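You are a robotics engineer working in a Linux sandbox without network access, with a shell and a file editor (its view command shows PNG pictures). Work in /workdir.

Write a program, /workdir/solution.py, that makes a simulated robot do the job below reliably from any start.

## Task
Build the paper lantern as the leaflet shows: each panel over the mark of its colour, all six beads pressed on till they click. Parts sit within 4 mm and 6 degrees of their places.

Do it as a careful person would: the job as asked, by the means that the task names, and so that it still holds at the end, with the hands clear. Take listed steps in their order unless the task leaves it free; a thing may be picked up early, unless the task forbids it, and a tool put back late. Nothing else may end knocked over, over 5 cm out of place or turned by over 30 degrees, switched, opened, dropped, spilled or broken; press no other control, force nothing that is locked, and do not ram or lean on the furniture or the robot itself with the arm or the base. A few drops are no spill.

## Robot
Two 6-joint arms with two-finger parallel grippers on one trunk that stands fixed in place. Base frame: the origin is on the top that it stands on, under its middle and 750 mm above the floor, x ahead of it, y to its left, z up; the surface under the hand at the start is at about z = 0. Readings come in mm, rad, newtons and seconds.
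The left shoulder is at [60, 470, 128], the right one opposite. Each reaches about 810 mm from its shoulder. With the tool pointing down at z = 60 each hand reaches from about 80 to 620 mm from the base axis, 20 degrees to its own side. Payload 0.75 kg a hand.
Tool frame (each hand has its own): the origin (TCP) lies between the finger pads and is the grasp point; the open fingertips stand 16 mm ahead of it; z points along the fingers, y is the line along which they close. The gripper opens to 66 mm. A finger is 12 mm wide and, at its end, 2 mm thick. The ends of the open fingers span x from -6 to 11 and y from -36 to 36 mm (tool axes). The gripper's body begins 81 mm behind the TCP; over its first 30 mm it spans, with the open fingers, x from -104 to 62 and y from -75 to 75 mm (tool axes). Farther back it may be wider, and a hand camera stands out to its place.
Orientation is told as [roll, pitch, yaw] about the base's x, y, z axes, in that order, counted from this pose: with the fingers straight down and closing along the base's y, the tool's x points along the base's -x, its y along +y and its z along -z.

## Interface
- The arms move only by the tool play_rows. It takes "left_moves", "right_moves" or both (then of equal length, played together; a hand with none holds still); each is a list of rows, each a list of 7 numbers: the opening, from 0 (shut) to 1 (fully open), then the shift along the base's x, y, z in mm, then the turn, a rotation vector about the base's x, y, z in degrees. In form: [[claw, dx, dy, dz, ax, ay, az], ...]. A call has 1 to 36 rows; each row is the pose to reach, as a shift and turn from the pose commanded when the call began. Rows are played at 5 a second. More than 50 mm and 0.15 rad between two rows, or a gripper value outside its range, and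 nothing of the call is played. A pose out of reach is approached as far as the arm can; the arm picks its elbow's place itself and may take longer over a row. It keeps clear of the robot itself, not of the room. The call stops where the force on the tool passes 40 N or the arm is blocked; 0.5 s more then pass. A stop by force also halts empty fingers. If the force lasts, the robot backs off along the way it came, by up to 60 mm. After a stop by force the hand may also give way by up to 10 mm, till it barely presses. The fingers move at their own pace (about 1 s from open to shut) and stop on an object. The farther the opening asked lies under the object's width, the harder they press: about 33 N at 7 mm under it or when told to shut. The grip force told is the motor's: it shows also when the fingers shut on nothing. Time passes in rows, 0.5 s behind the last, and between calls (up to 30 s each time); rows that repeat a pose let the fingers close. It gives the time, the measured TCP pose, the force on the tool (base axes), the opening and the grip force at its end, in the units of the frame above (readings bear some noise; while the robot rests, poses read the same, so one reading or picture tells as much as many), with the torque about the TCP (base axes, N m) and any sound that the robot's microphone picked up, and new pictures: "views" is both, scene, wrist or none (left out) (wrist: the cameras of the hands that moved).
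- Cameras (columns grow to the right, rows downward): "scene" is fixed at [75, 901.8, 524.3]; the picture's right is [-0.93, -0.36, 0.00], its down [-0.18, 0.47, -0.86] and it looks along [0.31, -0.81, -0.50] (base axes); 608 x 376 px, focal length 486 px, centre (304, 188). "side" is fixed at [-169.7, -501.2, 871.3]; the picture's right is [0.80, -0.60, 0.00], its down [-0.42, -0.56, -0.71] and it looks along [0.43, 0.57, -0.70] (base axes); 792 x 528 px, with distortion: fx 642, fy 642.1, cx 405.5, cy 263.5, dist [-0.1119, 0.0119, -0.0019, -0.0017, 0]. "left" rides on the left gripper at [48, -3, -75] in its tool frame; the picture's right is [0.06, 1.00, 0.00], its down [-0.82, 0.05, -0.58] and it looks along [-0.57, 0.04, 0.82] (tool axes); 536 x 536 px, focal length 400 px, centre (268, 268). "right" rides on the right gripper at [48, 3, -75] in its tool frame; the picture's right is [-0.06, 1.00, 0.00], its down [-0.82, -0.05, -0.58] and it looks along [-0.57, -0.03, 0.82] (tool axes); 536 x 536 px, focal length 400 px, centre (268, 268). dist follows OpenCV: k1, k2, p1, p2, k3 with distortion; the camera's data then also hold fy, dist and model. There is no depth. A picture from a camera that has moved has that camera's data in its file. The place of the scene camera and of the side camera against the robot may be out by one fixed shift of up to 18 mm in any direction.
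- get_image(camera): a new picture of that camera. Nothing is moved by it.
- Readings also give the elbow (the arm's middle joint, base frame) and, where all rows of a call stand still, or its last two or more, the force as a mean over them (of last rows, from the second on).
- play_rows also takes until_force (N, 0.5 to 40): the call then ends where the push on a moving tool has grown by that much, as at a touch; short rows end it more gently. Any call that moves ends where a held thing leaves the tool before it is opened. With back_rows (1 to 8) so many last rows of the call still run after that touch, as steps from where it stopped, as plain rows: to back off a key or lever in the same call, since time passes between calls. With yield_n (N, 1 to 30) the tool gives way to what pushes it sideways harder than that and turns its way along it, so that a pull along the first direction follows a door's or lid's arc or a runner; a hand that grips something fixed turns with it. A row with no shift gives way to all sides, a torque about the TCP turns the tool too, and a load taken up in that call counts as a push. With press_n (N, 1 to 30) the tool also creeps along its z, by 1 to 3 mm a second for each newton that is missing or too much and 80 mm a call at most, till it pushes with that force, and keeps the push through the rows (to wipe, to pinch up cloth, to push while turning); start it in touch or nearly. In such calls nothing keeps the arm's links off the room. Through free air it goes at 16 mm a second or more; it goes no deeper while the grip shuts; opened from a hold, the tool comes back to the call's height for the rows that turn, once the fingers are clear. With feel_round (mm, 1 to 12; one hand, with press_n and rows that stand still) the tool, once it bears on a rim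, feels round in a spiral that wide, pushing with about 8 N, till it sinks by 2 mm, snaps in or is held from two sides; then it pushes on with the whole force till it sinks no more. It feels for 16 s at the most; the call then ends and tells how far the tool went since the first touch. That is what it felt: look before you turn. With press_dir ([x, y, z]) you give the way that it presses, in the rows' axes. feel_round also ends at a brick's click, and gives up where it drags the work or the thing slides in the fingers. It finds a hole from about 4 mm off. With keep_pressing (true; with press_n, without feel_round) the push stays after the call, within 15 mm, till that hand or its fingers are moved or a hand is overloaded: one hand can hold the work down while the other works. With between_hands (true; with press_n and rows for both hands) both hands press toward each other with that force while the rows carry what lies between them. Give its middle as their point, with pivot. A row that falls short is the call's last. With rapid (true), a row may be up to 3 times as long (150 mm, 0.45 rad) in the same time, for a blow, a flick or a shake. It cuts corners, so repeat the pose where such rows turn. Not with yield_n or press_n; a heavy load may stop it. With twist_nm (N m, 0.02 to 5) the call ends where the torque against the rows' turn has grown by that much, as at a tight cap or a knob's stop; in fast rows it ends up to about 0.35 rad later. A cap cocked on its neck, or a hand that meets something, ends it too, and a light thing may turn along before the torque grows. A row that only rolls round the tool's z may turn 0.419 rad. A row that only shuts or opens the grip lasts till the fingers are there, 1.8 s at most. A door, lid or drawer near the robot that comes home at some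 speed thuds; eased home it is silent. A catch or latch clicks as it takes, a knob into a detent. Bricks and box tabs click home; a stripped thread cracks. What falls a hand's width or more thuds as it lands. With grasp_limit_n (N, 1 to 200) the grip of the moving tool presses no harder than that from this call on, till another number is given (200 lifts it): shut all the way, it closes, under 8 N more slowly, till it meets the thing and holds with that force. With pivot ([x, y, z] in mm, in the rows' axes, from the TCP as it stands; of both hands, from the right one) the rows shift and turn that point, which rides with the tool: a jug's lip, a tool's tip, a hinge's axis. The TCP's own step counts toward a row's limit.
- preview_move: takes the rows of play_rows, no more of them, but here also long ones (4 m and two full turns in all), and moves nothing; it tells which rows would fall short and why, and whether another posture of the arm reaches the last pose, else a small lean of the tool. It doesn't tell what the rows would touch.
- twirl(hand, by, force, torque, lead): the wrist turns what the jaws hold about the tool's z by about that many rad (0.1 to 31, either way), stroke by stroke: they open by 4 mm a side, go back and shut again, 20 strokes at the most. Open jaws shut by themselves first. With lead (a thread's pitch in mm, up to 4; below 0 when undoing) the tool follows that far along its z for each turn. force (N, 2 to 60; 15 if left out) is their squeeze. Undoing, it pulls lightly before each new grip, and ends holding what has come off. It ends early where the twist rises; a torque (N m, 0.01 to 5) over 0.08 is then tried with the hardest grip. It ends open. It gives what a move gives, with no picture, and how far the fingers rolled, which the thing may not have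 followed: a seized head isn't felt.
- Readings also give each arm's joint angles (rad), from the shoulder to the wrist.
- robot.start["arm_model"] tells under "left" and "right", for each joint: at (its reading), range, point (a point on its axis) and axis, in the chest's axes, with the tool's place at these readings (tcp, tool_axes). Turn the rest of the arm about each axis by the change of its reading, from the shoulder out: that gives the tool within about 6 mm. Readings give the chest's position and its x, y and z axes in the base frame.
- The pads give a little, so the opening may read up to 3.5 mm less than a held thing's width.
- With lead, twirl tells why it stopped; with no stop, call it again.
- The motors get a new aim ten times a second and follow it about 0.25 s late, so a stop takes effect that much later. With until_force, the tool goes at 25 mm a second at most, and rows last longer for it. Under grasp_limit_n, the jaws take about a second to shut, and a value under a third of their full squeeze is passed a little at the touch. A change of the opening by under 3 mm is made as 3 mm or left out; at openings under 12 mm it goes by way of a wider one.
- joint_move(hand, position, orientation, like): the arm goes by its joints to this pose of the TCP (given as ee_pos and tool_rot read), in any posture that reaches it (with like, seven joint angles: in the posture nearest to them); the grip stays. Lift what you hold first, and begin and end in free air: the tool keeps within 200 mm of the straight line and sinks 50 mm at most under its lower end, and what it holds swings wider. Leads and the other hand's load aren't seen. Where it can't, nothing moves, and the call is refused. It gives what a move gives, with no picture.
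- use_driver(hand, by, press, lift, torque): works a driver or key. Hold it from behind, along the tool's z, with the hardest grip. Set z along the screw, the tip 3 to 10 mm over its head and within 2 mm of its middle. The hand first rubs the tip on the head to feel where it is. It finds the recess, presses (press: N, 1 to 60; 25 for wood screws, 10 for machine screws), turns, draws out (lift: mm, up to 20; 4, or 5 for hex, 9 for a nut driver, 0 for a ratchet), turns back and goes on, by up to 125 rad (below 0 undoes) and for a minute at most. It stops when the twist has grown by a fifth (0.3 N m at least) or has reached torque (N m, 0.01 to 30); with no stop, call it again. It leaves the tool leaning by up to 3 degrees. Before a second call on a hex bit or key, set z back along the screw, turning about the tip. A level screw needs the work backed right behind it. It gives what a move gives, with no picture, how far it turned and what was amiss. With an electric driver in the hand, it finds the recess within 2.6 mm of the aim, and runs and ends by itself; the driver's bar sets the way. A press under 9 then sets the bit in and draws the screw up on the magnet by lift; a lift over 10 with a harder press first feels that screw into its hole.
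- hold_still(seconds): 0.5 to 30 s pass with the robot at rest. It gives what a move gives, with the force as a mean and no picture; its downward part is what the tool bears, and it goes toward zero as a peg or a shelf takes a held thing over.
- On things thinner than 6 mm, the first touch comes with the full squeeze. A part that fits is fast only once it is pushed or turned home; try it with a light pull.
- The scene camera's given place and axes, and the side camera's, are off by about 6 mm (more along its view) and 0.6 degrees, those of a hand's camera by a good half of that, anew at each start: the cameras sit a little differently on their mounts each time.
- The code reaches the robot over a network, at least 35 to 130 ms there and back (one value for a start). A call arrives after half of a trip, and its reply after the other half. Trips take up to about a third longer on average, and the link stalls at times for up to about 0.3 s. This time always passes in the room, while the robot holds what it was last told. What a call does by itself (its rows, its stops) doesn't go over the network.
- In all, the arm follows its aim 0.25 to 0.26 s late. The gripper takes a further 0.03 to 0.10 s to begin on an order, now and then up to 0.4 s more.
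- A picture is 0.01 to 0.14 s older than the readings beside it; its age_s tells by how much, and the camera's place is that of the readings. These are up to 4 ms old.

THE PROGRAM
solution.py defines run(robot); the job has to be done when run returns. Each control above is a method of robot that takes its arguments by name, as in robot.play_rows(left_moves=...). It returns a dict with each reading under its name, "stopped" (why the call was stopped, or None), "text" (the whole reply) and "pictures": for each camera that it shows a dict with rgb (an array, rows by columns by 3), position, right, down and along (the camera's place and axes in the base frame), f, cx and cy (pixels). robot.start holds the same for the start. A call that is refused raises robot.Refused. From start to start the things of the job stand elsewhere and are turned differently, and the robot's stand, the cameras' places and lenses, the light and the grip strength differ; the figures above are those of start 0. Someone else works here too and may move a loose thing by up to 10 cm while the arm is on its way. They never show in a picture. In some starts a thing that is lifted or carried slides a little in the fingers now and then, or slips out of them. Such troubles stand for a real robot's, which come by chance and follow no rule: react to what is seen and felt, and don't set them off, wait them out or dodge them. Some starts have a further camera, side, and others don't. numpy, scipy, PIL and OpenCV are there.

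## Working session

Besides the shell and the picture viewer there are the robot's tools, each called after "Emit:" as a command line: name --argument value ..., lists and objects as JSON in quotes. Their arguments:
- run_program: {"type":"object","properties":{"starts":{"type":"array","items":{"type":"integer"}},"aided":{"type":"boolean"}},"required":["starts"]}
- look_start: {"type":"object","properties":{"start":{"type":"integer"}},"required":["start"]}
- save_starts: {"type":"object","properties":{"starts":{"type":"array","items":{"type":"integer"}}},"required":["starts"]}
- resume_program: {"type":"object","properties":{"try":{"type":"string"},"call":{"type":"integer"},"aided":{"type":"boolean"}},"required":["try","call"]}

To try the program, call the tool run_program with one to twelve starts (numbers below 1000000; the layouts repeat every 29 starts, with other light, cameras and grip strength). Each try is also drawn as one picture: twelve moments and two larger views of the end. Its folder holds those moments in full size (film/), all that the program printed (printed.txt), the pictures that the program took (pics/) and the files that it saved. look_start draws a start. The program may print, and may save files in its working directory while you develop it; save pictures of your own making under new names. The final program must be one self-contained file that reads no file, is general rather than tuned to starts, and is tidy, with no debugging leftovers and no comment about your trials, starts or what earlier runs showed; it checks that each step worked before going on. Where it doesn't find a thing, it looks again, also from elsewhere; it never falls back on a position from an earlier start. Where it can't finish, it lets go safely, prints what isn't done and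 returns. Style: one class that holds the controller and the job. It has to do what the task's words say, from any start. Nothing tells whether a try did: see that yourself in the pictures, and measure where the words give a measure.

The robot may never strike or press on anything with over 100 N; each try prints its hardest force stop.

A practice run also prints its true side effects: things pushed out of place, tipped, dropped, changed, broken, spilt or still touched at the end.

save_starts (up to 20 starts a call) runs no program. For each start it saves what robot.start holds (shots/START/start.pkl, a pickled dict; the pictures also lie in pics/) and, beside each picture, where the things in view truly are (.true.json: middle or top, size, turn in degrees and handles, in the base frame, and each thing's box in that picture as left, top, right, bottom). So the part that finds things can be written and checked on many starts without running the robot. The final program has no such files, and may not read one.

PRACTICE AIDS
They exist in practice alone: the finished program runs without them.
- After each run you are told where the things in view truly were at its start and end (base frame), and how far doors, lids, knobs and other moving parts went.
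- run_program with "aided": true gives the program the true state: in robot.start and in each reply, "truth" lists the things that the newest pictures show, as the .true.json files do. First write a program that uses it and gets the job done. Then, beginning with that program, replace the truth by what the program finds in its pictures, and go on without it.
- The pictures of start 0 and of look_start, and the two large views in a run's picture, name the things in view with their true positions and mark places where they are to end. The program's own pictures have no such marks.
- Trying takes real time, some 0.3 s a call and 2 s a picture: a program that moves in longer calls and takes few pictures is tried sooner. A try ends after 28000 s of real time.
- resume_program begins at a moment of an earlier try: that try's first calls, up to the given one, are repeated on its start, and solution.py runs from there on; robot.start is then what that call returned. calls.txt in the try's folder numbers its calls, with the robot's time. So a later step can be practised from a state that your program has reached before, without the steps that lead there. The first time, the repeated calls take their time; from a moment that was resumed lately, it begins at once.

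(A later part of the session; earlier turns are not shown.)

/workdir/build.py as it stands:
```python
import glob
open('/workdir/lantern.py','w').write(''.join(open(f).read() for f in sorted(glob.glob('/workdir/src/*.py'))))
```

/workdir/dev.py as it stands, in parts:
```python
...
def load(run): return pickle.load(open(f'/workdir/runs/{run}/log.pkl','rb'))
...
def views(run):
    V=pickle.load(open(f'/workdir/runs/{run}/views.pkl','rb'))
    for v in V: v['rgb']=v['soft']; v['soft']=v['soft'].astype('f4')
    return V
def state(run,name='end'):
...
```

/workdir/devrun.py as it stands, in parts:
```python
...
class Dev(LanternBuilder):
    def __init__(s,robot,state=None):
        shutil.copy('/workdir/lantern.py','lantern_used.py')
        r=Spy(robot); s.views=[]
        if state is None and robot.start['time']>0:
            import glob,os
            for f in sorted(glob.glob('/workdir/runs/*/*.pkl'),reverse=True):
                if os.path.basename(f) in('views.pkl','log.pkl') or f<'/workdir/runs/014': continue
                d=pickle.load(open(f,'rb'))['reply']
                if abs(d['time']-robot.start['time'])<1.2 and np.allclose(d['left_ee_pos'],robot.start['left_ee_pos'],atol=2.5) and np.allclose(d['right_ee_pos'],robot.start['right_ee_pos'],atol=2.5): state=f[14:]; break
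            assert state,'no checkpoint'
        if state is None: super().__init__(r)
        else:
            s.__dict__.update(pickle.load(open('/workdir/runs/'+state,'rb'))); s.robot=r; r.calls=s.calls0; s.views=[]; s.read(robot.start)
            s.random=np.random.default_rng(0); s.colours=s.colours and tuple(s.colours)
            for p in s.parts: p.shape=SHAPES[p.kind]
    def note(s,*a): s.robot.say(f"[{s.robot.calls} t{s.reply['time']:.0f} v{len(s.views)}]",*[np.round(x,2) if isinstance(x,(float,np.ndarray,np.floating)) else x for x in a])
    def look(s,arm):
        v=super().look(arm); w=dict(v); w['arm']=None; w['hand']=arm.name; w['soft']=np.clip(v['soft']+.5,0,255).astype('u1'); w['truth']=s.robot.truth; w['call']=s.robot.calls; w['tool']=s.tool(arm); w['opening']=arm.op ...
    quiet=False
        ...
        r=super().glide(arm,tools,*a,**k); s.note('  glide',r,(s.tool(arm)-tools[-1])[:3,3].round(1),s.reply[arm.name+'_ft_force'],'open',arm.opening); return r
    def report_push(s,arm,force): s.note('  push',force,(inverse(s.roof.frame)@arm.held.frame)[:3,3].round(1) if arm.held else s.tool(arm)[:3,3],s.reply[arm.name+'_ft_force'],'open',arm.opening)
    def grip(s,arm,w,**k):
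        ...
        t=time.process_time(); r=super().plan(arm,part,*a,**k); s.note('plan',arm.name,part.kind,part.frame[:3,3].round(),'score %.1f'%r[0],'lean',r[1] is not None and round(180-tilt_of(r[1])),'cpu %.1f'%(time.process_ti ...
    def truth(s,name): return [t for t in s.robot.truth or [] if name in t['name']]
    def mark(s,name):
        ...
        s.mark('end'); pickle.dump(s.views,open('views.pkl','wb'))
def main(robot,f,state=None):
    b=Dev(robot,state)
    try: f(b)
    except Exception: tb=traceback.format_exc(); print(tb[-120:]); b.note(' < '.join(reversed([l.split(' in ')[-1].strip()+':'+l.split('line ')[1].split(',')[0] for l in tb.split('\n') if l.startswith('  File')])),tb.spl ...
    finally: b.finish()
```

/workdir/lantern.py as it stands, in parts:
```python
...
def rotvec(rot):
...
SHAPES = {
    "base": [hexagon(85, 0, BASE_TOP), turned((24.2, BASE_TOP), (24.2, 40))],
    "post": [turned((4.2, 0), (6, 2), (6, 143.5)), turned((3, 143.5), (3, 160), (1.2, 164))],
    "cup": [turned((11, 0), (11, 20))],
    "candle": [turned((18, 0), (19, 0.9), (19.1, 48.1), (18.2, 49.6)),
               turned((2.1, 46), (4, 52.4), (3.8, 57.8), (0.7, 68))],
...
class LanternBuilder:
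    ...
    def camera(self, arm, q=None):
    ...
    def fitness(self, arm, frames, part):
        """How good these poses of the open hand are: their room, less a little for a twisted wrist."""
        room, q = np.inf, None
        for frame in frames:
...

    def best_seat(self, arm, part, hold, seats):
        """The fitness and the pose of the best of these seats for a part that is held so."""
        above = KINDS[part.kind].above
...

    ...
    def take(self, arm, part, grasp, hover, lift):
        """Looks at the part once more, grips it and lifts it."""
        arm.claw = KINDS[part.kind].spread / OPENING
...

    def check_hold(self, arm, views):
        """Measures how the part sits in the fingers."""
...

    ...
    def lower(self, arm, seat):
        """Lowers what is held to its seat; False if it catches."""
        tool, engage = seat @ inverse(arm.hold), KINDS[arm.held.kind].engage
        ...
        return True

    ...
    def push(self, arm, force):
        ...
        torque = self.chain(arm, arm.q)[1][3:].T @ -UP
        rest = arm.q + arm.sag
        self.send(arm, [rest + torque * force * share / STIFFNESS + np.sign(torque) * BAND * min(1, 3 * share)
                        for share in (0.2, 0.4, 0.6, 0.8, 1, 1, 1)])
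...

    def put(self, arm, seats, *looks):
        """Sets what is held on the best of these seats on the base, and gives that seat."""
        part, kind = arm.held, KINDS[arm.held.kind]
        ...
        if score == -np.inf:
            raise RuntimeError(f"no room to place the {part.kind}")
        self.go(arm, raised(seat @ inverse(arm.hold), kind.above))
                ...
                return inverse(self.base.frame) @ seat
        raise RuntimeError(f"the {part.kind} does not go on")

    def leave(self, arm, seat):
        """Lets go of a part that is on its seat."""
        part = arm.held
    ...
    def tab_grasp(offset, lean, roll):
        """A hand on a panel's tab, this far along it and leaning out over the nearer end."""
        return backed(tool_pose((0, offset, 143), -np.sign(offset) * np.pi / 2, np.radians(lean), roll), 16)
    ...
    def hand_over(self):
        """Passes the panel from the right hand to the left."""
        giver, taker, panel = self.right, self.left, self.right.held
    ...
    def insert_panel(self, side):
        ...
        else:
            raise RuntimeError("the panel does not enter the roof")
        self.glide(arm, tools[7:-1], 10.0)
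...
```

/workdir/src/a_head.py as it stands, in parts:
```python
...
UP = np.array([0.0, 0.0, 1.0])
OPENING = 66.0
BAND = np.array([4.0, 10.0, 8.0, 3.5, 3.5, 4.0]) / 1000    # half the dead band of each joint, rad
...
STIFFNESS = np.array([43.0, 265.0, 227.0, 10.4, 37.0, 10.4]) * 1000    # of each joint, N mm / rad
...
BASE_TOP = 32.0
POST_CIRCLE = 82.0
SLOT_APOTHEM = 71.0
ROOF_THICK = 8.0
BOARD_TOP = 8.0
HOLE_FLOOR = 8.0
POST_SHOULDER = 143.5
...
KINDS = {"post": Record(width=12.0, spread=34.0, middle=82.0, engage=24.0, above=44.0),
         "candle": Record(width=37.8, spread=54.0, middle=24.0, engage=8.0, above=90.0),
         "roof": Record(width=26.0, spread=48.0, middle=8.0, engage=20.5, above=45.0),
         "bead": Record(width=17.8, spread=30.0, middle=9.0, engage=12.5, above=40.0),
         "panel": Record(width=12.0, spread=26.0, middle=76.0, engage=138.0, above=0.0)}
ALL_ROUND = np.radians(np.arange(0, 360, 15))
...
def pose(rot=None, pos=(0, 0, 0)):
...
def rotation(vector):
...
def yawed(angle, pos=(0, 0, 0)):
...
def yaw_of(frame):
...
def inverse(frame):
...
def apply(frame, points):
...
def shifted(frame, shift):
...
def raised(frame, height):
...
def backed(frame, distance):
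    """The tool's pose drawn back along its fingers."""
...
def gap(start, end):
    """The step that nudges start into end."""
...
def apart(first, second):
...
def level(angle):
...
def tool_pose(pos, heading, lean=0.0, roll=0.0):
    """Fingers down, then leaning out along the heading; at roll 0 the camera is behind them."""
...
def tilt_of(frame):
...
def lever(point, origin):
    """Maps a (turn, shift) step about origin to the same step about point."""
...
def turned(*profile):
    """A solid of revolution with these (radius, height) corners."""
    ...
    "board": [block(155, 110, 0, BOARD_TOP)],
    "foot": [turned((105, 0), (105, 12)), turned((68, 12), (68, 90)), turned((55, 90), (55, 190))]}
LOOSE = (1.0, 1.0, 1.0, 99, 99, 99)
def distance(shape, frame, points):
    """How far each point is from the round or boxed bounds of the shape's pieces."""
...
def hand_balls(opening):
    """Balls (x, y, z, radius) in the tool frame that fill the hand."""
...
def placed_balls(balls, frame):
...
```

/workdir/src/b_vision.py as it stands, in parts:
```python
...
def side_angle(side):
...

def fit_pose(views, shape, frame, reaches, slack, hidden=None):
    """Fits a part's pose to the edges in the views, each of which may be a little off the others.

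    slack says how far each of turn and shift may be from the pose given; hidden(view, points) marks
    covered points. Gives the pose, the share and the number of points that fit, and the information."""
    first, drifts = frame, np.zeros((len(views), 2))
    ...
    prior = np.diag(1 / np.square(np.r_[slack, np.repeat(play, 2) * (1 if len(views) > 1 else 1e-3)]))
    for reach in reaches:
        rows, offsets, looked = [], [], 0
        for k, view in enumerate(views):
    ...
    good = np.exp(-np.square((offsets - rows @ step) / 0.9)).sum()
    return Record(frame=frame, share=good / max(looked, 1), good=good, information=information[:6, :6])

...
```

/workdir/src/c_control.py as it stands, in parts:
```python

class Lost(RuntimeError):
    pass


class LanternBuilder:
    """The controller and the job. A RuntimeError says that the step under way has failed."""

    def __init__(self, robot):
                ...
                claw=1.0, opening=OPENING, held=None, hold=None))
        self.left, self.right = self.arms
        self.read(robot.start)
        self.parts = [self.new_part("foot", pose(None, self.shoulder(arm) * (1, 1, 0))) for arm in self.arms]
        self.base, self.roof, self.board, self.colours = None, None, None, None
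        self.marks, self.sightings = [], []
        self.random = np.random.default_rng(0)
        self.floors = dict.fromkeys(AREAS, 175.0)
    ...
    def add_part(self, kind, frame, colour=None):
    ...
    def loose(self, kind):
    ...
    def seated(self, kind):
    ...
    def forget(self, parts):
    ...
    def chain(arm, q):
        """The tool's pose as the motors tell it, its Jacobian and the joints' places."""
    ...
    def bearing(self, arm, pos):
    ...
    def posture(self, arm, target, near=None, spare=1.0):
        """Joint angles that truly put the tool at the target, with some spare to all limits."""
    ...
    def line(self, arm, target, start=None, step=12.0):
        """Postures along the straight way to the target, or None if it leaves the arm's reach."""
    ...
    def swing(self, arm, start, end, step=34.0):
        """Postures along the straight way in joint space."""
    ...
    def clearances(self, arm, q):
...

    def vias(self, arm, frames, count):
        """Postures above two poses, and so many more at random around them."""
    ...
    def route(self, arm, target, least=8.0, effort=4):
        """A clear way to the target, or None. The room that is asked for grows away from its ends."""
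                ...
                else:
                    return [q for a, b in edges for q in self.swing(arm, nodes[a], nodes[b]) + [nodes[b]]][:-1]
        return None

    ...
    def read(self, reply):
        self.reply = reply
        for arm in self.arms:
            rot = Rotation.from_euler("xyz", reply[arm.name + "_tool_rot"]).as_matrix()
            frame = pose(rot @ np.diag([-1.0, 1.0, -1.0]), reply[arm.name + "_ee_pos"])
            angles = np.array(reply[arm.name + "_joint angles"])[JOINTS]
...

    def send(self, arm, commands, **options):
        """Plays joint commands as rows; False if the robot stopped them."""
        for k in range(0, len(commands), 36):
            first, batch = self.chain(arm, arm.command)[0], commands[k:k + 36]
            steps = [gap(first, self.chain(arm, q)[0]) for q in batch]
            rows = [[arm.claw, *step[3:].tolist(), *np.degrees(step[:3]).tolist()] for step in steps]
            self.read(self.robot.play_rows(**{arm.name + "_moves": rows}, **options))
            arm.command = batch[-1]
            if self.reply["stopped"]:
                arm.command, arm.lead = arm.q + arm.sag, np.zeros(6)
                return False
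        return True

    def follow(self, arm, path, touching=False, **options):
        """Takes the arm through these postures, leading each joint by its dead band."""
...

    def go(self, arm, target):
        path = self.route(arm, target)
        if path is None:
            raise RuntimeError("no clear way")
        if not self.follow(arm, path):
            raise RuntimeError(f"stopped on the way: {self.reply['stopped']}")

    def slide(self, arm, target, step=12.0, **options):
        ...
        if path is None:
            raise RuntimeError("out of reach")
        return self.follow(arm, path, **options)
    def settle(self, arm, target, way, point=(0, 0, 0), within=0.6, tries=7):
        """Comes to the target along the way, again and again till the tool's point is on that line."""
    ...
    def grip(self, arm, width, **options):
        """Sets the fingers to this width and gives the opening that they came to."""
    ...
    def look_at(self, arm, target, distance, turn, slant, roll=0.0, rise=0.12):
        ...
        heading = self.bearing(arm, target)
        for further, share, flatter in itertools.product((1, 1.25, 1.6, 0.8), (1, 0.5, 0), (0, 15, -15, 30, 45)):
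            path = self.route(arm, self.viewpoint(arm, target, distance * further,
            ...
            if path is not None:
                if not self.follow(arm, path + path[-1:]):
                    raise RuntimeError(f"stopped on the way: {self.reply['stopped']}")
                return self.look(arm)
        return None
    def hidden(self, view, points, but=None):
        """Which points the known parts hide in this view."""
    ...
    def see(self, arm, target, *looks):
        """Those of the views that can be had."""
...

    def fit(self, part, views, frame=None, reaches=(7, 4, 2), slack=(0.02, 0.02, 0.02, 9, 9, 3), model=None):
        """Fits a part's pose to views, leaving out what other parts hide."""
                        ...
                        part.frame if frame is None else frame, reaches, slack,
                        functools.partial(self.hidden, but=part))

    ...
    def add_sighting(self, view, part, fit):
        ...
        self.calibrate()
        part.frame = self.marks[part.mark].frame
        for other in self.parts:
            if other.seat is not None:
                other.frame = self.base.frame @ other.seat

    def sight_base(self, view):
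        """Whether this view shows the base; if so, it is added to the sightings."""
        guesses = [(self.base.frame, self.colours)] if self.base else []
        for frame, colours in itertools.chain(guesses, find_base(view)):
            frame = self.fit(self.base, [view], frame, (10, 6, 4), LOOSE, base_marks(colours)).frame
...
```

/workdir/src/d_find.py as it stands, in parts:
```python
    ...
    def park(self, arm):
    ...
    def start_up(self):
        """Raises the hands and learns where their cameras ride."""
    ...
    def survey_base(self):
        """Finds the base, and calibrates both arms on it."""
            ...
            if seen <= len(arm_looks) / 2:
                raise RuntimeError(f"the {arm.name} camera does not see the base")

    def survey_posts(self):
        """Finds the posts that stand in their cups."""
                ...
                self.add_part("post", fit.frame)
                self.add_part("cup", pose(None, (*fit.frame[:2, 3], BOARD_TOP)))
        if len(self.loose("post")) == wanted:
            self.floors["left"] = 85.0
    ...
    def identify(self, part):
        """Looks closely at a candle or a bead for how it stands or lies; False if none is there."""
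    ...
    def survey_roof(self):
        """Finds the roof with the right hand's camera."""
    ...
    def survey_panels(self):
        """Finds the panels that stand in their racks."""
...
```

```bash
cd /workdir; cp -r src src_v1; python3 - <<'E'
import re
def sub(f,a,b,n=1):
    s=open(f).read(); assert s.count(a)>=1,(f,a); open(f,'w').write(s.replace(a,b) if n==0 else s.replace(a,b,n))
A,B,C,D='src/a_head.py','src/b_vision.py','src/c_control.py','src/d_find.py'
sub(A,'''    "foot": [turned((105, 0), (105, 12)), turned((68, 12), (68, 90)), turned((55, 90), (55, 190))]}''',
'''    "foot": [turned((105, 0), (105, 12)), turned((68, 12), (68, 90)), turned((55, 90), (55, 190))],
    "pole": [turned((50, -200), (50, 400))]}''')
sub(B,'''def fit_pose(views, shape, frame, reaches, slack, hidden=None):
    """Fits a part's pose to the edges in the views, each of which may be a little off the others.

    slack says how far each of turn and shift may be from the pose given; hidden(view, points) marks
    covered points. Gives the pose, the share and the number of points that fit, and the information."""''',
'''def fit_pose(views, shape, frame, reaches, slack, hidden=None, about=None):
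    """Fits a part's pose to the edges in the views, each of which may be a little off the others.

    slack says how far each of turn and shift may be from the pose given (about another frame, if given);
    hidden(view, points) marks covered points. Gives the pose, how many points were looked for, how many
    and what share of them fit, and the information."""''')
sub(B,'''    for reach in reaches:
        rows, offsets, looked = [], [], 0''','''    if about is not None:
        change = np.kron(np.eye(2), about[:3, :3].T) @ lever(about[:3, 3], frame[:3, 3])
        prior[:6, :6] = change.T @ prior[:6, :6] @ change
    for reach in reaches:
        rows, offsets, looked = [], [], 0''')
sub(B,'''Record(frame=frame, share=good / max(looked, 1), good=good, information=information[:6, :6])''','''Record(frame=frame, looked=looked, good=good, share=good / max(looked, 1), information=information[:6, :6])''')
sub(C,'''

class Lost(RuntimeError):
    pass

''','''
''')
sub(C,'''for arm in self.arms]
        self.base, self.roof''','''for arm in self.arms]
        self.add_part("pole", pose(None, 200 * UP))
        self.base, self.roof''')
sub(C,'''        self.marks, self.sightings = [], []
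''','''        self.marks, self.sightings, self.calibrated = [], [], False
''')
sub(C,'''        self.left, self.right = self.arms
        self.read(robot.start)
''','''        self.left, self.right = self.arms
        self.heard = ""
        self.read(robot.start)
''')
sub(C,'''    def vias(self''','''    def allowed(self, arm, path, opening):
        """Whether the robot lets the arm take these postures; it is asked about those near its foot."""
        shoulder = self.shoulder(arm)
        balls = np.vstack([placed_balls(hand_balls(round(opening)), self.tool(arm, q)) for q in path])
        if (np.linalg.norm(balls[:, :2] - shoulder[:2], axis=1) - balls[:, 3] > 135)[balls[:, 2] < 260].all():
            return True
        path = self.swing(arm, arm.q, path[0], 120.0) + path[1:]
        frames = [self.chain(arm, q + arm.sag)[0] for q in path[::-1][::len(path) // 37 + 1][::-1]]
        frames = [shifted(frame, -3 * level(self.bearing(arm, frame[:3, 3]))) for frame in frames]
        reply = self.robot.preview_move(**self.rows(arm, frames, opening / OPENING))
        return "fall short" not in reply["text"]

    def vias(self''')
sub(C,'''                    return [q for a, b in edges for q in self.swing(arm, nodes[a], nodes[b]) + [nodes[b]]][:-1]
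''','''                    path = [q for a, b in edges for q in self.swing(arm, nodes[a], nodes[b]) + [nodes[b]]][:-1]
                    if self.allowed(arm, path, max(arm.claw * OPENING, 20)):
                        return path
                    break
''')
sub(C,'''        self.reply = reply
        for arm in self.arms:
''','''        self.reply = reply
        self.heard += reply.get("heard", "")
        for arm in self.arms:
''')
sub(C,'''    def send(self, arm, commands, **options):
        """Plays joint commands as rows; False if the robot stopped them."""
        for k in range(0, len(commands), 36):
            first, batch = self.chain(arm, arm.command)[0], commands[k:k + 36]
            steps = [gap(first, self.chain(arm, q)[0]) for q in batch]
            rows = [[arm.claw, *step[3:].tolist(), *np.degrees(step[:3]).tolist()] for step in steps]
            self.read(self.robot.play_rows(**{arm.name + "_moves": rows}, **options))
            arm.command = batch[-1]
            if self.reply["stopped"]:
                arm.command, arm.lead = arm.q + arm.sag, np.zeros(6)
                return False
        return True
''','''    def rows(self, arm, frames, claw):
        steps = [gap(self.chain(arm, arm.command)[0], frame) for frame in frames]
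        return {arm.name + "_moves": [[claw, *step[3:].tolist(), *np.degrees(step[:3]).tolist()] for step in steps]}

    def send(self, arm, commands, **options):
        """Plays joint commands as rows; False if the robot stopped them or fell short of them."""
        for k in range(0, len(commands), 36):
            batch = commands[k:k + 36]
            frames = [self.chain(arm, q)[0] for q in batch]
            self.read(self.robot.play_rows(**self.rows(arm, frames, arm.claw), **options))
            done = not self.reply["stopped"] and "out of reach" not in self.reply["text"]
            arm.command, arm.lead = (batch[-1], arm.lead) if done else (arm.q + arm.sag, np.zeros(6))
            if arm.held and arm.opening < KINDS[arm.held.kind].width - 7:
                raise RuntimeError(f"the {arm.held.kind} has slipped out of the fingers")
            if not done:
                return False
        return True
''')
sub(C,'''    def go(self, arm, target):
        path = self.route(arm, target)
        if path is None:
            raise RuntimeError("no clear way")
        if not self.follow(arm, path):
            raise RuntimeError(f"stopped on the way: {self.reply['stopped']}")
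''','''    def travel(self, arm, path):
        if path is None:
            raise RuntimeError("no clear way")
        if not self.follow(arm, path):
            raise RuntimeError(f"stopped on the way ({self.reply['stopped']})")

    def go(self, arm, target):
        self.travel(arm, self.route(arm, target))
''')
sub(C,'''(0, 15, -15, 30, 45)):''','''(0, 15, -15, 30, 45, -40)):''')
sub(C,'''                if not self.follow(arm, path + path[-1:]):
                    raise RuntimeError(f"stopped on the way: {self.reply['stopped']}")
''','''                self.travel(arm, path + path[-1:])
''')
sub(C,'''0.02, 9, 9, 3), model=None):''','''0.02, 9, 9, 3), model=None,
            about=None):''')
sub(C,'''functools.partial(self.hidden, but=part))''','''functools.partial(self.hidden, but=part), about)''')
sub(C,'''        part.frame = self.marks[part.mark].frame
        for other in self.parts:
            if other.seat is not None:
                other.frame = self.base.frame @ other.seat
''','''        part.frame = self.marks[part.mark].frame
        self.move_lantern(self.base.frame)

    def move_lantern(self, frame):
        self.base.frame = frame
        for part in self.parts:
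            if part.seat is not None:
                part.frame = frame @ part.seat
''')
sub(D,'''                raise RuntimeError(f"the {arm.name} camera does not see the base")
''','''                raise RuntimeError(f"the {arm.name} camera does not see the base")
        self.calibrated = True
''')
sub(D,'''                self.add_part("cup", pose(None, (*fit.frame[:2, 3], BOARD_TOP)))
''','''                self.forget([cup for cup in self.loose("cup") if apart(cup.frame, fit.frame) < 30])
                self.add_part("cup", pose(None, (*fit.frame[:2, 3], BOARD_TOP)))
''')
E
cat > src/e_hand.py <<'E'

    # ------------------------------------------------------------ choosing grasps

    def fitness(self, arm, frames, part):
        """How good these poses of the open hand are: their room, less a little for a twisted wrist."""
        room, path = np.inf, [None]
        for frame in frames:
            q = self.posture(arm, frame, path[-1]) if frame[2, 2] < -0.2 else None
            if q is None:
                return -np.inf, None
            room = np.minimum(room, self.room(arm, self.balls(arm, q, KINDS[part.kind].spread, False), (part,)))
            if room.min() < 1:
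                return -np.inf, None
            path.append(q)
        return -3 * np.log(np.exp(-room / 3).sum() + 0.02) - abs(q[3]) - abs(q[5]), path[:0:-1]

    def ranked(self, arm, part, options, poses):
        """Yields the fitness and the option for those whose poses the hand can take, the best first."""
        rated = [(*self.fitness(arm, poses(option), part), option) for option in options]
        for score, path, option in sorted(rated, key=lambda item: -item[0]):
            if path and self.allowed(arm, path, KINDS[part.kind].spread):
                yield score, option

    def best_seat(self, arm, part, hold, seats):
        """The fitness and the pose of the best of these seats for a part that is held so."""
        above = KINDS[part.kind].above
        rises = np.linspace(0, above, int(above / 20) + 1)
        return next(self.ranked(arm, part, seats, lambda seat: [raised(seat @ inverse(hold), rise) for rise in rises]),
                    (-np.inf, None))

    def plan(self, arm, part, holds, seats, turns=ALL_ROUND):
        """The fitness and the pose, in the part's frame, of the best grasp that fits one of the seats.

        holds are (cost, the tool's pose in the part's frame); each may be turned about the part's z."""
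        best_score, best = -np.inf, None
        for cost, hold in sorted(holds, key=lambda item: item[0]):
            if 8 - cost < best_score:
                break
            grasps = self.ranked(arm, part, [yawed(turn) @ hold for turn in turns],
                                 lambda grasp: [backed(part.frame @ grasp, back) for back in (0, 20, 50)])
            for score, grasp in itertools.islice(grasps, 3):
                if score - cost < best_score:
                    break
                score = min(score, self.best_seat(arm, part, inverse(grasp), seats)[0]) if seats else score
                if score - cost > best_score:
                    best_score, best = score - cost, grasp
        return best_score, best

    # ------------------------------------------------------------ taking and placing

    def take(self, arm, part, grasp, hover, lift):
        """Looks at the part once more, grips it and lifts it."""
        if grasp is None:
            raise RuntimeError(f"no room to take the {part.kind}")
        kind = KINDS[part.kind]
        arm.claw = kind.spread / OPENING
        self.go(arm, backed(part.frame @ grasp, hover))
        fit = self.fit(part, [self.look(arm)], slack=(0.02, 0.02, 0.01, 6, 6, 0.5))
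        if fit.share < 0.35:
            raise RuntimeError(f"the {part.kind} is not where it was")
        part.frame = fit.frame
        self.close_on(arm, part, part.frame @ grasp)
        self.slide(arm, raised(self.tool(arm), lift), step=10.0)

    def close_on(self, arm, part, tool):
        """Brings the open fingers around a part and grips it."""
        self.settle(arm, backed(tool, 16), tool[:3, 2], within=1.1)
        arrived = self.slide(arm, tool, step=6.0, touching=True) and apart(self.tool(arm), tool) < 6
        if not arrived or abs(self.grip(arm, 0) + 1.5 - KINDS[part.kind].width) > 3.5:
            self.grip(arm, KINDS[part.kind].spread)
            self.slide(arm, backed(tool, 45))
            raise RuntimeError(f"the fingers missed the {part.kind}")
        hold = inverse(self.tool(arm)) @ part.frame
        arm.held, arm.hold = part, shifted(hold, (0, -(inverse(tool) @ part.frame)[1, 3], 0))
        arm.hold[1, 3] = (inverse(tool) @ part.frame)[1, 3] + (hold - inverse(tool) @ part.frame)[1, 3] * 0

    def check_hold(self, arm, views):
        """Measures how the part sits in the fingers, between which it may have slid."""
        part, tips = arm.held, backed(self.tool(arm), -12)
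        fits = [self.fit(part, views, shifted(part.frame, tips[:3, :3] @ slide), (14, 8, 4, 2),
                         (0.03, 0.06, 0.03, 4, 1, 4), about=tips)
                for slide in ((0, 0, 0), (4, 0, 0), (-4, 0, 0), (0, 0, 4), (0, 0, -4))]
        fit = max(fits, key=lambda fit: fit.good * (1 - apart(fit.frame, part.frame) / 100))
        arm.hold, part.frame = inverse(self.tool(arm)) @ fit.frame, fit.frame

    def register(self, view):
        """How far the lantern lies in this view from where it is thought to be."""
        landmark = (self.seated("roof") or [self.base])[0]
        pixels = view["f"] / apart(view["cam"], landmark.frame)
        fit = self.fit(landmark, [view], None, (max(4 * pixels, 5), max(2 * pixels, 3), 3, 2),
                       (1e-4, 1e-4, 0.01, 3, 3, 0.7))
        if fit.looked > 80 and fit.share < 0.25:
            raise RuntimeError("the lantern is not where it was")
        return fit.frame @ inverse(landmark.frame) if fit.good > 30 else np.eye(4)

    def aim(self, arm, *looks):
        """Measures where the lantern and the held part are, with these looks of the other hand too."""
        target = raised(arm.held.frame, -70 if arm.held is self.roof else 0)[:3, 3]
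        others, own = self.see(self.other(arm), target, *looks), self.look(arm)
        self.move_lantern(self.register(own) @ self.base.frame)
        for view in others:
            view["cam"] = inverse(self.register(view)) @ view["cam"]
        self.check_hold(arm, [own] + others)

    def lower(self, arm, seat):
        """Lowers what is held to its seat; False if it catches."""
        tool, engage = seat @ inverse(arm.hold), KINDS[arm.held.kind].engage
        self.settle(arm, raised(tool, engage + 4), -UP, arm.hold[:3, 3], within=0.8)
        for height in sorted({max(engage - 8, -1.5), -1.5}, reverse=True):
            moved = self.slide(arm, raised(tool, height), step=5.0, touching=True)
            if not moved or arm.held.frame[2, 3] - seat[2, 3] > max(height, 0) + 4:
                self.slide(arm, raised(tool, engage + 15))
                return False
        return True

    def put(self, arm, seats, *looks):
        """Sets what is held on the best of these seats on the base, and gives that seat."""
        part, kind = arm.held, KINDS[arm.held.kind]
        seat = self.best_seat(arm, part, arm.hold, self.on_base(seats))[1]
        if seat is None:
            raise RuntimeError(f"no room to place the {part.kind}")
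        self.go(arm, raised(seat @ inverse(arm.hold), kind.above))
        if kind.above > kind.engage + 40:
            self.slide(arm, raised(seat @ inverse(arm.hold), kind.engage + 25))
        seat = inverse(self.base.frame) @ seat
        for _ in range(3):
            self.aim(arm, *looks)
            if self.lower(arm, self.base.frame @ seat):
                return seat
        self.slide(arm, raised(self.base.frame @ seat @ inverse(arm.hold), kind.above))
        raise RuntimeError(f"the {part.kind} does not go on")

    def push(self, arm, force):
        """Presses straight down with this force and lets up again; True if something snapped."""
        torque = self.chain(arm, arm.q)[1][3:].T @ -UP
        rest, self.heard = arm.q + arm.sag, ""
        self.send(arm, [rest + torque * force * share / STIFFNESS + np.sign(torque) * BAND * min(1, 3 * share)
                        for share in (0.2, 0.4, 0.6, 0.8, 1, 1, 1)])
        self.send(arm, self.swing(arm, arm.command, arm.q + arm.sag, 10.0) + [arm.q + arm.sag])
        arm.lead = np.zeros(6)
        return "snap" in self.heard or "click" in self.heard

    def release(self, arm, way):
        """Opens the fingers and draws them off."""
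        part, tool = arm.held, self.tool(arm)
        arm.held = None
        self.grip(arm, KINDS[part.kind].spread)
        self.slide(arm, shifted(tool, way), step=12.0)

    def leave(self, arm, seat):
        """Lets go of a part that is on its seat."""
        part = arm.held
        part.seat, part.frame = seat, self.base.frame @ seat
        self.release(arm, max(55, KINDS[part.kind].above) * UP)

    # ------------------------------------------------------------ parts that lie awkwardly

    def spare_seats(self, part, lying):
        """Poses for a part at the clearest place on the board."""
        places = apply(self.board.frame, list(itertools.product(range(-125, 126, 25), range(-80, 81, 20), [BOARD_TOP])))
        room = np.min([distance(other.shape, other.frame, places + 12 * UP) for other in self.parts
                       if other is not part and other is not self.board], 0)
        reach = np.linalg.norm(places[:, :2] - self.shoulder(self.left)[:2], axis=1)
        place, kind = places[np.argmax(np.minimum(room, 70) - np.abs(reach - 320) / 6)], KINDS[part.kind]
        if not lying:
            return [yawed(turn, place) for turn in ALL_ROUND]
        tipped = pose(rotation((0, np.pi / 2, 0)), (-kind.middle, 0, kind.width / 2))
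        return [yawed(turn, place) @ tipped @ yawed(roll) for turn in ALL_ROUND[::2] for roll in ALL_ROUND]

    def set_down(self, arm, seats):
        """Puts what is held on the board and lets go."""
        part = arm.held
        seat = self.best_seat(arm, part, arm.hold, seats)[1]
        if seat is None:
            raise RuntimeError(f"no room to set the {part.kind} down")
        self.go(arm, raised(seat @ inverse(arm.hold), 35))
        self.check_hold(arm, [self.look(arm)])
        tool = seat @ inverse(arm.hold)
        self.settle(arm, raised(tool, 10), -UP, within=2.5)
        self.slide(arm, raised(tool, -2), step=4.0, touching=True)
        part.frame = seat
        self.release(arm, -45 * tool[:3, 2])

    def rearrange(self, part):
        """Moves a bead or the candle to a clear place: upright if that can be done at once, else lying."""
        kind = KINDS[part.kind]
        middle, depth = kind.middle * UP, 12.5 if part.kind == "bead" else 6
        across = [(abs(lean) / 20, backed(tool_pose(middle, 0, np.radians(lean)), depth))
                  for lean in range(-130, 131, 10)]
        endwise = [(8, backed(pose(rotation((side, 0, 0)), middle) @ tool_pose((0, 0, 0), 0), depth))
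                   for side in (-np.pi / 2, np.pi / 2) if part.kind == "bead"]
        for lying in (False, True):
            seats = self.spare_seats(part, lying)
            grasp = self.plan(self.left, part, across + endwise * lying, seats)[1]
            if grasp is not None:
                break
        self.take(self.left, part, grasp, 45, 35)
        self.set_down(self.left, seats)

    def take_upright(self, part, holds, seats, hover):
        """Takes a bead or the candle for one of the seats, after rearranging it if need be."""
        for _ in range(4):
            if not self.identify(part):
                raise RuntimeError(f"the {part.kind} is not where it was")
            score, grasp = self.plan(self.left, part, holds, seats) if tilt_of(part.frame) < 25 else (-np.inf, None)
            if grasp is not None:
                return self.take(self.left, part, grasp, hover, 35)
            self.rearrange(part)
        raise RuntimeError(f"the {part.kind} does not stand up")
E
python3 - <<'E'
s=open('/workdir/src/e_hand.py').read()
a=s.index('        hold = inverse(self.tool(arm)) @ part.frame\n'); b=s.index('    def check_hold')
s=s[:a]+'''        miss = apply(inverse(tool), self.tool(arm)[:3, 3])
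        arm.held, arm.hold = part, shifted(inverse(tool) @ part.frame, -miss * (1, 0, 1))

'''+s[b:]
open('/workdir/src/e_hand.py','w').write(s)
E
cat > src/f_job.py <<'E'

    # ------------------------------------------------------------ the steps

    def on_base(self, seats):
        return [self.base.frame @ seat for seat in seats]

    def vacant(self, kind, places):
        """Of these places on the base, the one without such a part that is farthest from the left shoulder."""
        taken = [part.seat[:2, 3] for part in self.seated(kind)]
        places = [place for place in places if all(np.linalg.norm(place[:2] - spot) > 25 for spot in taken)]
        return max(places, key=lambda place: np.linalg.norm(apply(self.base.frame, place) - self.shoulder(self.left)))

    def find(self, kind, survey, colour=None):
        """The loose parts of a kind, the nearest to the base first; looks for them if none is known."""
        for look in (False, True):
            if look:
                survey()
            parts = [part for part in self.loose(kind) if part.colour == colour]
            if parts:
                return sorted(parts, key=lambda part: apart(part.frame, self.base.frame))
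        raise RuntimeError(f"no {kind} found")

    def set_post(self):
        arm = self.left
        hole = self.vacant("post", [POST_CIRCLE * level(k * np.pi / 3) + HOLE_FLOOR * UP for k in range(6)])
        seats = [yawed(turn, hole) for turn in ALL_ROUND]
        if not arm.held:
            post = self.find("post", self.survey_posts)[0]
            holds = [(abs(lean) / 2, tool_pose(136 * UP, 0, np.radians(lean))) for lean in (0, 10, 20)]
            self.take(arm, post, self.plan(arm, post, holds, self.on_base(seats))[1], 60, 45)
        self.leave(arm, self.put(arm, seats))

    def set_candle(self):
        arm = self.left
        seats = [yawed(turn, BASE_TOP * UP) for turn in np.radians(np.arange(0, 360, 5))]
        if not arm.held:
            holds = [(cost, tool_pose(46 * UP, 0, np.radians(lean))) for cost, lean in ((0, 22), (1, 30), (2, -15))]
            self.take_upright(self.find("candle", self.survey_board)[0], holds, self.on_base(seats), 60)
        self.leave(arm, self.put(arm, seats))

    def set_roof(self):
        seats = [yawed(k * np.pi / 3, (HOLE_FLOOR + POST_SHOULDER) * UP) for k in range(6)]
        if not self.left.held and not self.right.held:
            self.park(self.left)
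            self.survey_roof()
            self.survey_panels()
            self.park(self.right)
            holds = [(lean / 4, tool_pose(37 * UP, 0, np.radians(lean))) for lean in range(0, 70, 10)]
            plans = [(*self.plan(arm, self.roof, holds, self.on_base(seats)), arm) for arm in self.arms]
            _, grasp, arm = max(plans, key=lambda plan: plan[0])
            self.take(arm, self.roof, grasp, 70, 40)
        arm = self.left if self.left.held else self.right
        self.leave(arm, self.put(arm, seats, (350, -20, 55), (350, 25, 55)))
        self.park(self.right)
        views = self.see(self.left, self.roof.frame[:3, 3], (230, -40, 25), (230, 40, 25))
        fit = self.fit(self.roof, views, None, (7, 4, 2), (0.05, 0.05, 0.02, 3, 3, 9))
        self.roof.seat, self.roof.frame = inverse(self.base.frame) @ fit.frame, fit.frame

    def set_bead(self):
        arm = self.left
        pin = self.vacant("bead", [apply(self.roof.seat, POST_CIRCLE * level(k * np.pi / 3) + ROOF_THICK * UP)
                                   for k in range(6)])
        seats = [yawed(turn, pin) for turn in ALL_ROUND]
        if not arm.held:
            holds = [(abs(lean) / 4, backed(tool_pose(5 * UP, 0, np.radians(lean)), 16)) for lean in (0, 10, 20, -10, -20)]
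            self.take_upright(self.find("bead", self.survey_board)[0], holds, self.on_base(seats), 45)
        seat = self.put(arm, seats)
        snapped = any(self.push(arm, force) for force in (12, 19, 26, 33, 40))
        self.leave(arm, seat)
        if not snapped:
            raise RuntimeError("the bead has not clicked")

    def set_panel(self):
        colour = ("red", "yellow", "green")[len(self.seated("panel")) // 2]
        place = self.vacant("panel", [SLOT_APOTHEM * level(side_angle(side)) for side in range(6)
                                      if self.colours[side] == colour])
        if not self.left.held:
            self.park(self.left)
            if not self.right.held:
                self.take_panel(self.find("panel", self.survey_panels, colour))
            self.hand_over()
        self.insert_panel(np.arctan2(place[1], place[0]))

    # ------------------------------------------------------------ panels

    @staticmethod
    def tab_grasp(offset, lean, roll):
        """A hand on a panel's tab, this far along it and leaning out over the nearer end."""
        return backed(tool_pose((0, offset, 143), -np.sign(offset) * np.pi / 2, np.radians(lean), roll), 16)

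    def take_panel(self, panels):
        """Takes one of these panels with the right hand, by one end of its tab."""
        arm, grasp = self.right, self.tab_grasp(-21, 50, np.pi)
        plans = [(self.plan(arm, panel, [(0, grasp)], None, (turn,))[0], panel, turn)
                 for panel in panels for turn in (0, np.pi)]
        score, panel, turn = max(plans, key=lambda plan: plan[0])
        panel.frame = panel.frame @ yawed(turn)
        self.take(arm, panel, grasp if score > -np.inf else None, 50, 40)

    def hand_over(self):
        """Passes the panel from the right hand to the left."""
        giver, taker, panel = self.right, self.left, self.right.held
        grasp, best, best_score = self.tab_grasp(12, 15, 0.0), None, -np.inf
        for x, y, z, turn, roll in itertools.product((150, 200, 250), (-110, -60, -10, 40), (290, 330),
                                                     (-0.4, -0.2, 0, 0.2, 0.4), (0, -0.3, -0.6)):
            frame = yawed(turn, (x, y, z)) @ pose(rotation((roll, 0, 0))) @ pose(None, -145 * UP)
            postures = [self.posture(giver, frame @ inverse(giver.hold), spare=2.0),
                        self.posture(taker, frame @ grasp, spare=2.0)]
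            if all(q is not None for q in postures):
                room = min(self.clearances(giver, postures[0]).min(),
                           self.room(taker, self.balls(taker, postures[1])).min(), 35)
                score = room + 10 * min(q[2] for q in postures) - 5 * sum(abs(q[3]) for q in postures)
                if score > best_score:
                    best, best_score = frame, score
        if best is None:
            raise RuntimeError("no room to pass the panel over")
        self.go(giver, best @ inverse(giver.hold))
        taker.claw = KINDS["panel"].spread / OPENING
        self.go(taker, backed(panel.frame @ grasp, 55))
        fit = self.fit(panel, [self.look(taker)], None, (12, 7, 4, 2), (0.04, 0.02, 0.02, 4, 4, 3))
        if fit.share < 0.3:
            raise RuntimeError("the left camera does not see the panel")
        giver.hold, panel.frame = inverse(self.tool(giver)) @ fit.frame, fit.frame
        self.close_on(taker, panel, fit.frame @ grasp)
        self.release(giver, -60 * self.tool(giver)[:3, 2])

    def way_in(self, angle, flip, lean):
        """A panel's poses from over a slot to its seat: a corner first, and leaning out of its plane at first."""
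        slot = (self.roof.frame @ yawed(angle - np.round(yaw_of(self.roof.seat) * 3 / np.pi) * np.pi / 3)
                @ yawed(flip, (SLOT_APOTHEM, 0, ROOF_THICK)))
        return [slot @ pose(rotation((0, np.radians(lean) * max(1 - depth / 90, 0), 0)))
                @ pose(rotation((-np.radians(tip), 0, 0)), (0, along, -depth))
                for depth, along, tip in ((-42, -2.5, 6), (-18, -2.5, 6), (-9, -2.5, 6), (0, -2.5, 6), (0, 1.5, 6),
                                          (7, 1, 5), (16, 0, 2), (40, 0, 0), (65, 0, 0), (90, 0, 0), (120, 0, 0),
                                          (137, 0, 0))]

    def glide(self, arm, frames, step):
        """Takes what is held through these poses, in touch with things; False if it stays behind."""
        path = [arm.q]
        for frame in frames:
            more = self.line(arm, frame @ inverse(arm.hold), path[-1], step)
            if more is None:
                raise RuntimeError("out of reach")
            path += more
        return self.follow(arm, path[1:], touching=True) and arm.held.frame[2, 3] - frames[-1][2, 3] < 4.5

    def insert_panel(self, angle):
        """Slides the panel down through the roof's slot at this angle into the base's."""
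        arm, panel = self.left, self.left.held
        scores = {(flip, lean): self.fitness(arm, [frame @ inverse(arm.hold) for frame in way[:1] + way[6:-1]],
                                             panel)[0] - abs(lean) / 3
                  for flip in (0, np.pi) for lean in range(-16, 17, 4) for way in [self.way_in(angle, flip, lean)]}
        manner = max(scores, key=scores.get)
        self.go(arm, self.way_in(angle, *manner)[0] @ inverse(arm.hold))
        for _ in range(3):
            self.slide(arm, self.way_in(angle, *manner)[1] @ inverse(arm.hold))
            self.aim(arm, (300, 0, 55))
            way = self.way_in(angle, *manner)
            self.settle(arm, way[2] @ inverse(arm.hold), -way[2][:3, 2], arm.hold[:3, 3], within=0.8)
            if self.glide(arm, way[3:7], 2.5):
                break
        else:
            self.slide(arm, way[0] @ inverse(arm.hold))
            raise RuntimeError("the panel does not enter the roof")
        self.glide(arm, way[7:-1], 10.0)
        for across in (0, 3, -3, 6, -6):
            if self.glide(arm, [way[-2] @ pose(None, (across, 0, 0)), way[-1] @ pose(None, (across, 0, 0))], 5.0):
                return self.leave(arm, inverse(self.base.frame) @ way[-1])
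        self.glide(arm, way[-3::-1], 10.0)
        raise RuntimeError("the panel does not enter the base")

    # ------------------------------------------------------------ the job

    def missing(self):
        """The steps of the leaflet that are not done yet, in their order."""
        steps = (("post", 6, self.set_post), ("candle", 1, self.set_candle), ("roof", 1, self.set_roof),
                 ("bead", 6, self.set_bead), ("panel", 6, self.set_panel))
        return [(kind, step) for kind, count, step in steps if len(self.seated(kind)) < count]

    def recover(self, kind):
        """After a failed step: raises the hands, and doubts where the parts of that kind and the base are."""
        for arm in self.arms:
            if arm.held and arm.opening < KINDS[arm.held.kind].width - 7:
                arm.held = None
            if self.tool(arm)[2, 3] < 220:
                path = self.line(arm, raised(self.tool(arm), 60))
                if path and self.clearances(arm, path[-1])[0] > 10:
                    self.follow(arm, path)
        self.forget([part for part in self.loose(kind) if part not in (self.left.held, self.right.held, self.roof)])

    def build(self):
        failures = 0
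        while self.missing() and failures < 4:
            kind, step = self.missing()[0]
            try:
                if failures:
                    self.recover(kind)
                if not self.calibrated:
                    self.start_up()
                    self.survey_base()
                step()
                failures = 0
            except (RuntimeError, self.robot.Refused) as trouble:
                failures += 1
                self.report(trouble)
        for arm in self.arms:
            self.park(arm)
        print("Not done:" if self.missing() else "The lantern is built.", *(kind for kind, _ in self.missing()))

    def report(self, trouble):
        print("Trouble:", trouble)
E
python3 build.py; python3 -c "import lantern"; grep -n "heard" runs/025_start0/printed.txt | head -2; python3 - <<'E'
import pickle
d=pickle.load(open('/workdir/runs/025_start0/beads.pkl','rb'))['reply']; print({k:(v if k not in('text','truth','pictures') else '..') for k,v in d.items()})
E
```

```text
{'stopped': None, 'text': '..', 'time': 575.8, 'left_ee_pos': [200.7, 132.5, 234.8], 'left_tool_rot': [0.019, 0.028, -1.181], 'left_ft_force': [-0.1, 0.7, -2.7], 'left_torque': [-0.08, -0.02, -0.04], 'left_opening': 30.2, 'left_grasp_force': 0.0, 'left_joint angles': [1.187, 0.04, 0.0, 1.501, -0.019, 1.63, 0.003], 'left_elbow': [87.1, 404.0, 424.9], 'right_ee_pos': [301.0, -400.4, 302.8], 'right_tool_rot': [-0.002, -0.019, -0.016], 'right_ft_force': [0.4, 1.0, 0.0], 'right_torque': [0.0, 0.03, -0.04], 'right_opening': 66.0, 'right_grasp_force': 0.1, 'right_joint angles': [0.286, -0.34, 0.0, 1.669, -0.007, 1.794, 0.298], 'right_elbow': [18.0, -482.0, 431.1], "left joints allow a turn about the tool's z of": [2.967, -2.967], 'chest position': [-0.1, 0.0, 128.1], 'chest axes':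 [[1.0, 0.0, 0.0], [0.0, 1.0, 0.0], [0.0, 0.0, 1.0]], 'truth': '..', 'pictures': '..'}
```

```bash
cd /workdir; df -h . | tail -1; du -sh runs; ls runs/025_start0/pics | head -8; ls runs/025_start0/pics | wc -l; grep -n get_image runs/025_start0/calls.txt | tail -3 | cut -c1-150; python3 - <<'E'
def sub(f,a,b,n=1):
    s=open(f).read(); assert s.count(a)>=1,(f,a); open(f,'w').write(s.replace(a,b,n))
C,E,F='src/c_control.py','src/e_hand.py','src/f_job.py'
sub(C,'''        self.heard += reply.get("heard", "")
''','''        self.heard += "".join(line for line in reply["text"].splitlines() if line.startswith("heard"))
''')
sub(E,'''lets up again; True if something snapped."""''','''lets up again."""''')
sub(E,'''        rest, self.heard = arm.q + arm.sag, ""
''','''        rest = arm.q + arm.sag
''')
sub(E,'''        return "snap" in self.heard or "click" in self.heard
''','')
sub(F,'''        seat = self.put(arm, seats)
        snapped = any(self.push(arm, force) for force in (12, 19, 26, 33, 40))
        self.leave(arm, seat)
        if not snapped:
''','''        self.heard = ""
        seat = self.put(arm, seats)
        for force in (14, 21, 28, 35):
            if "snap" not in self.heard:
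                self.push(arm, force)
        self.leave(arm, seat)
        if "snap" not in self.heard:
''')
sub(F,'''        self.forget([part for part in self.loose(kind) if part not in (self.left.held, self.right.held, self.roof)])
''','''        kept = (self.left.held, self.right.held, self.roof)
        self.forget([part for part in self.loose(kind) if all(part is not other for other in kept)])
        if self.calibrated:
            seen = any(self.sight_base(view) for arm in self.arms for slant in (55, 20)
                       for view in self.see(arm, apply(self.base.frame, 20 * UP), (330, 0, slant)))
            self.park(self.right)
            if not seen:
                raise RuntimeError("base not found")
''')
s=open('devrun.py').read()
s=s.replace("w['soft']=np.clip(v['soft']+.5,0,255).astype('u1');","w['soft']=None; w['free']=np.packbits(v['free']);")
s=s.replace("    def report_push(s,arm,force): s.note(","    def push(s,arm,force): super().push(arm,force); s.note(")
s=s.replace("    def truth(s,name)",'''    def report(s,trouble): s.note('TROUBLE',trouble,where(traceback.format_exc())); print('Trouble',s.robot.calls,trouble); s.mark('t%d'%s.robot.calls)
    def missing(s):
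        n=sum(p.seat is not None for p in s.parts)
        if n!=s.__dict__.get('done',-1): s.done=n; s.mark('s%02d'%n); pickle.dump(s.views,open('views.pkl','wb'))
        return super().missing()
    def check_hold(s,arm,views):
        old=arm.hold; fits=[]; f0=s.fit
        s.fit=lambda *a,**k:(fits.append(LanternBuilder.fit(s,*a,**k)),fits[-1])[1]
        try: super().check_hold(arm,views)
        finally: del s.fit
        f=[f for f in fits if f.frame is arm.held.frame][0]; d=arm.hold@inverse(old)
        s.note('  hold',arm.held.kind,len(views),'share %.2f good %.0f'%(f.share,f.good),np.degrees(rotvec(d)).round(1),(apply(d,(0,0,12))-(0,0,12)).round(1),'open',arm.opening)
    def truth(s,name)''')
s=s.replace("def main(robot,f,state=None):","""def where(tb): return ' < '.join(reversed([l.split(' in ')[-1].strip()+':'+l.split('line ')[1].split(',')[0] for l in tb.split('\\n') if l.startswith('  File') and 'devrun' not in l]))
def main(robot,f=lambda b:b.build(),state=None):""")
s=s.replace("s.random=np.random.default_rng(0);","s.random=np.random.default_rng(0); s.heard=s.__dict__.get('heard','');")
open('devrun.py','w').write(s)
E
python3 build.py
```

```text
/dev/vda        252G  2.7G   79G   4% /
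1001M	runs
272_right.json
272_right.png
274_right.json
274_right.png
276_right.json
276_right.png
278_right.json
278_right.png
68
379:379 674.7 s get_image
390:390 698.6 s get_image
391:391 698.7 s get_image
```

```bash
cd /workdir; ls runs/021_start0/pics | head -6; ls runs/014_start8/pics | head -6; python3 - <<'E'
s=open('dev.py').read()
s=s.replace("""    for v in V: v['rgb']=v['soft']; v['soft']=v['soft'].astype('f4')
    return V""","""    if V and V[0]['soft'] is None:
        import glob
        P=sorted((f for f in glob.glob(f'/workdir/runs/{run}/pics/*.png') if '/000_' not in f),key=lambda f:int(f.split('/')[-1].split('_')[0]))
        return [View(v,file=f) for v,f in zip(V,P)]
    for v in V: v['rgb']=v['soft']; v['soft']=v['soft'].astype('f4')
    return V
def View(v,file): v['file']=file; return v
def pic(v):
    if v['soft'] is None:
        v['rgb']=cv2.imread(v['file'])[...,::-1].copy(); v['soft']=cv2.GaussianBlur(v['rgb'].astype('f4'),(0,0),.7); v['free']=np.unpackbits(v['free'])[:536*536].reshape(536,536)
    return v""")
open('dev.py','w').write(s)
E
cat > solution.py <<'E'
import sys; sys.path.insert(0,'/workdir')
from devrun import *
def run(robot): main(robot)
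E
cat > fake.py <<'E'
"""kinematic dry run: perfect arm, no pictures (fits return the belief)"""
from dev import *
from lantern import *
import time, traceback
class Fake(LanternBuilder):
    t=0; heard='snap'
    def note(s,*a): print('  ',*a)
    def send(s,arm,cmds,**k):
        s.t+=len(cmds)+3; arm.command=cmds[-1]; arm.q=cmds[-1]-arm.sag-arm.lead; arm.opening=max(arm.claw*66,s.width(arm))
        if arm.held: arm.held.frame=s.tool(arm)@arm.hold
        return True
    def width(s,arm):
        if arm.claw>0: return 0
        tip=apply(s.tool(arm),(0,0,10)); p=min([p for p in s.parts if p.kind in KINDS],key=lambda p:distance(p.shape,p.frame,tip[None])[0]); return KINDS[p.kind].width-1.5
    def settle(s,arm,target,*a,**k):
        q=s.posture(arm,target,arm.q,spare=0.)
        if q is None: raise RuntimeError('settle out of reach')
        arm.lead=np.zeros(6); s.send(arm,[q+arm.sag]*20); return 0
    def look(s,arm): return {'cam':s.camera(arm),'arm':arm,'q':arm.q,'f':400}
    def fit(s,part,views,frame=None,*a,**k): return Record(frame=part.frame if frame is None else frame,share=.8,good=200,looked=200)
    def push(s,*a): s.heard='snap'
    def allowed(s,arm,path,op):
        S=s.shoulder(arm)
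        for q in path:
            T=s.tool(arm,q); B=apply(T,[(x,y,z) for x,y,z in [(a*39,b*75,-62) for a in(-1,1) for b in (-1,0,1)]+[(0,b*(op/2+25),14) for b in (-1,0,1)]]); r=np.hypot(*(B[:,:2]-S[:2]).T)
            if (r[B[:,2]<100]<100).any(): return False
        return True
    def identify(s,part):
        n=len(s.see(s.left,apply(part.frame,9*UP),(150,0,12),(150,-60,42),(150,60,42)))
        if n<3: print('only',n,'views')
        return True
    def report(s,t): print('TROUBLE',t,' < '.join(reversed([l.split(' in ')[-1].strip() for l in traceback.format_exc().split('\n') if l.startswith('  File')])))
    def sight_base(s,v): return True
    def rearrange(s,p): t=tilt_of(p.frame); c=time.process_time(); super().rearrange(p); print('rearranged',p.kind,round(t),'->',round(tilt_of(p.frame)),'cpu %.0f'%(time.process_time()-c))
def fake(run,name='end'):
    b=state(run,name); b.__class__=Fake; del b.note
    for p in b.parts: p.shape=SHAPES[p.kind]
    b.random=np.random.default_rng(0); b.colours=tuple(b.colours)
    return b
def _go(s,arm,target):
    try: LanternBuilder.go(s,arm,target)
    except RuntimeError:
        q=s.posture(arm,target); print('GO FAIL',arm.name,s.tool(arm)[:3,3],target[:3,3],s.clearances(arm,arm.q),q is not None and s.clearances(arm,q),arm.q,q); raise
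Fake.go=_go
E
cat > t8.py <<'E'
from fake import *
b=fake('022_start0','end') if len(sys.argv)<2 else fake(*sys.argv[1:3])
print([(p.kind,p.seat is not None) for p in b.parts]); b.calibrated=True
b.survey_roof=b.survey_panels=lambda:None
E
ls runs/022_start0/*.pkl runs/023_start0/*.pkl runs/021_start0/*.pkl
```

```text
046_left.json
046_left.png
048_left.json
048_left.png
062_left.json
062_left.png
000_left.json
000_left.png
000_right.json
000_right.png
000_scene.json
000_scene.png
runs/021_start0/end.pkl
runs/021_start0/posts.pkl
runs/021_start0/views.pkl
runs/022_start0/candle.pkl
runs/022_start0/end.pkl
runs/022_start0/views.pkl
runs/023_start0/end.pkl
runs/023_start0/views.pkl
```

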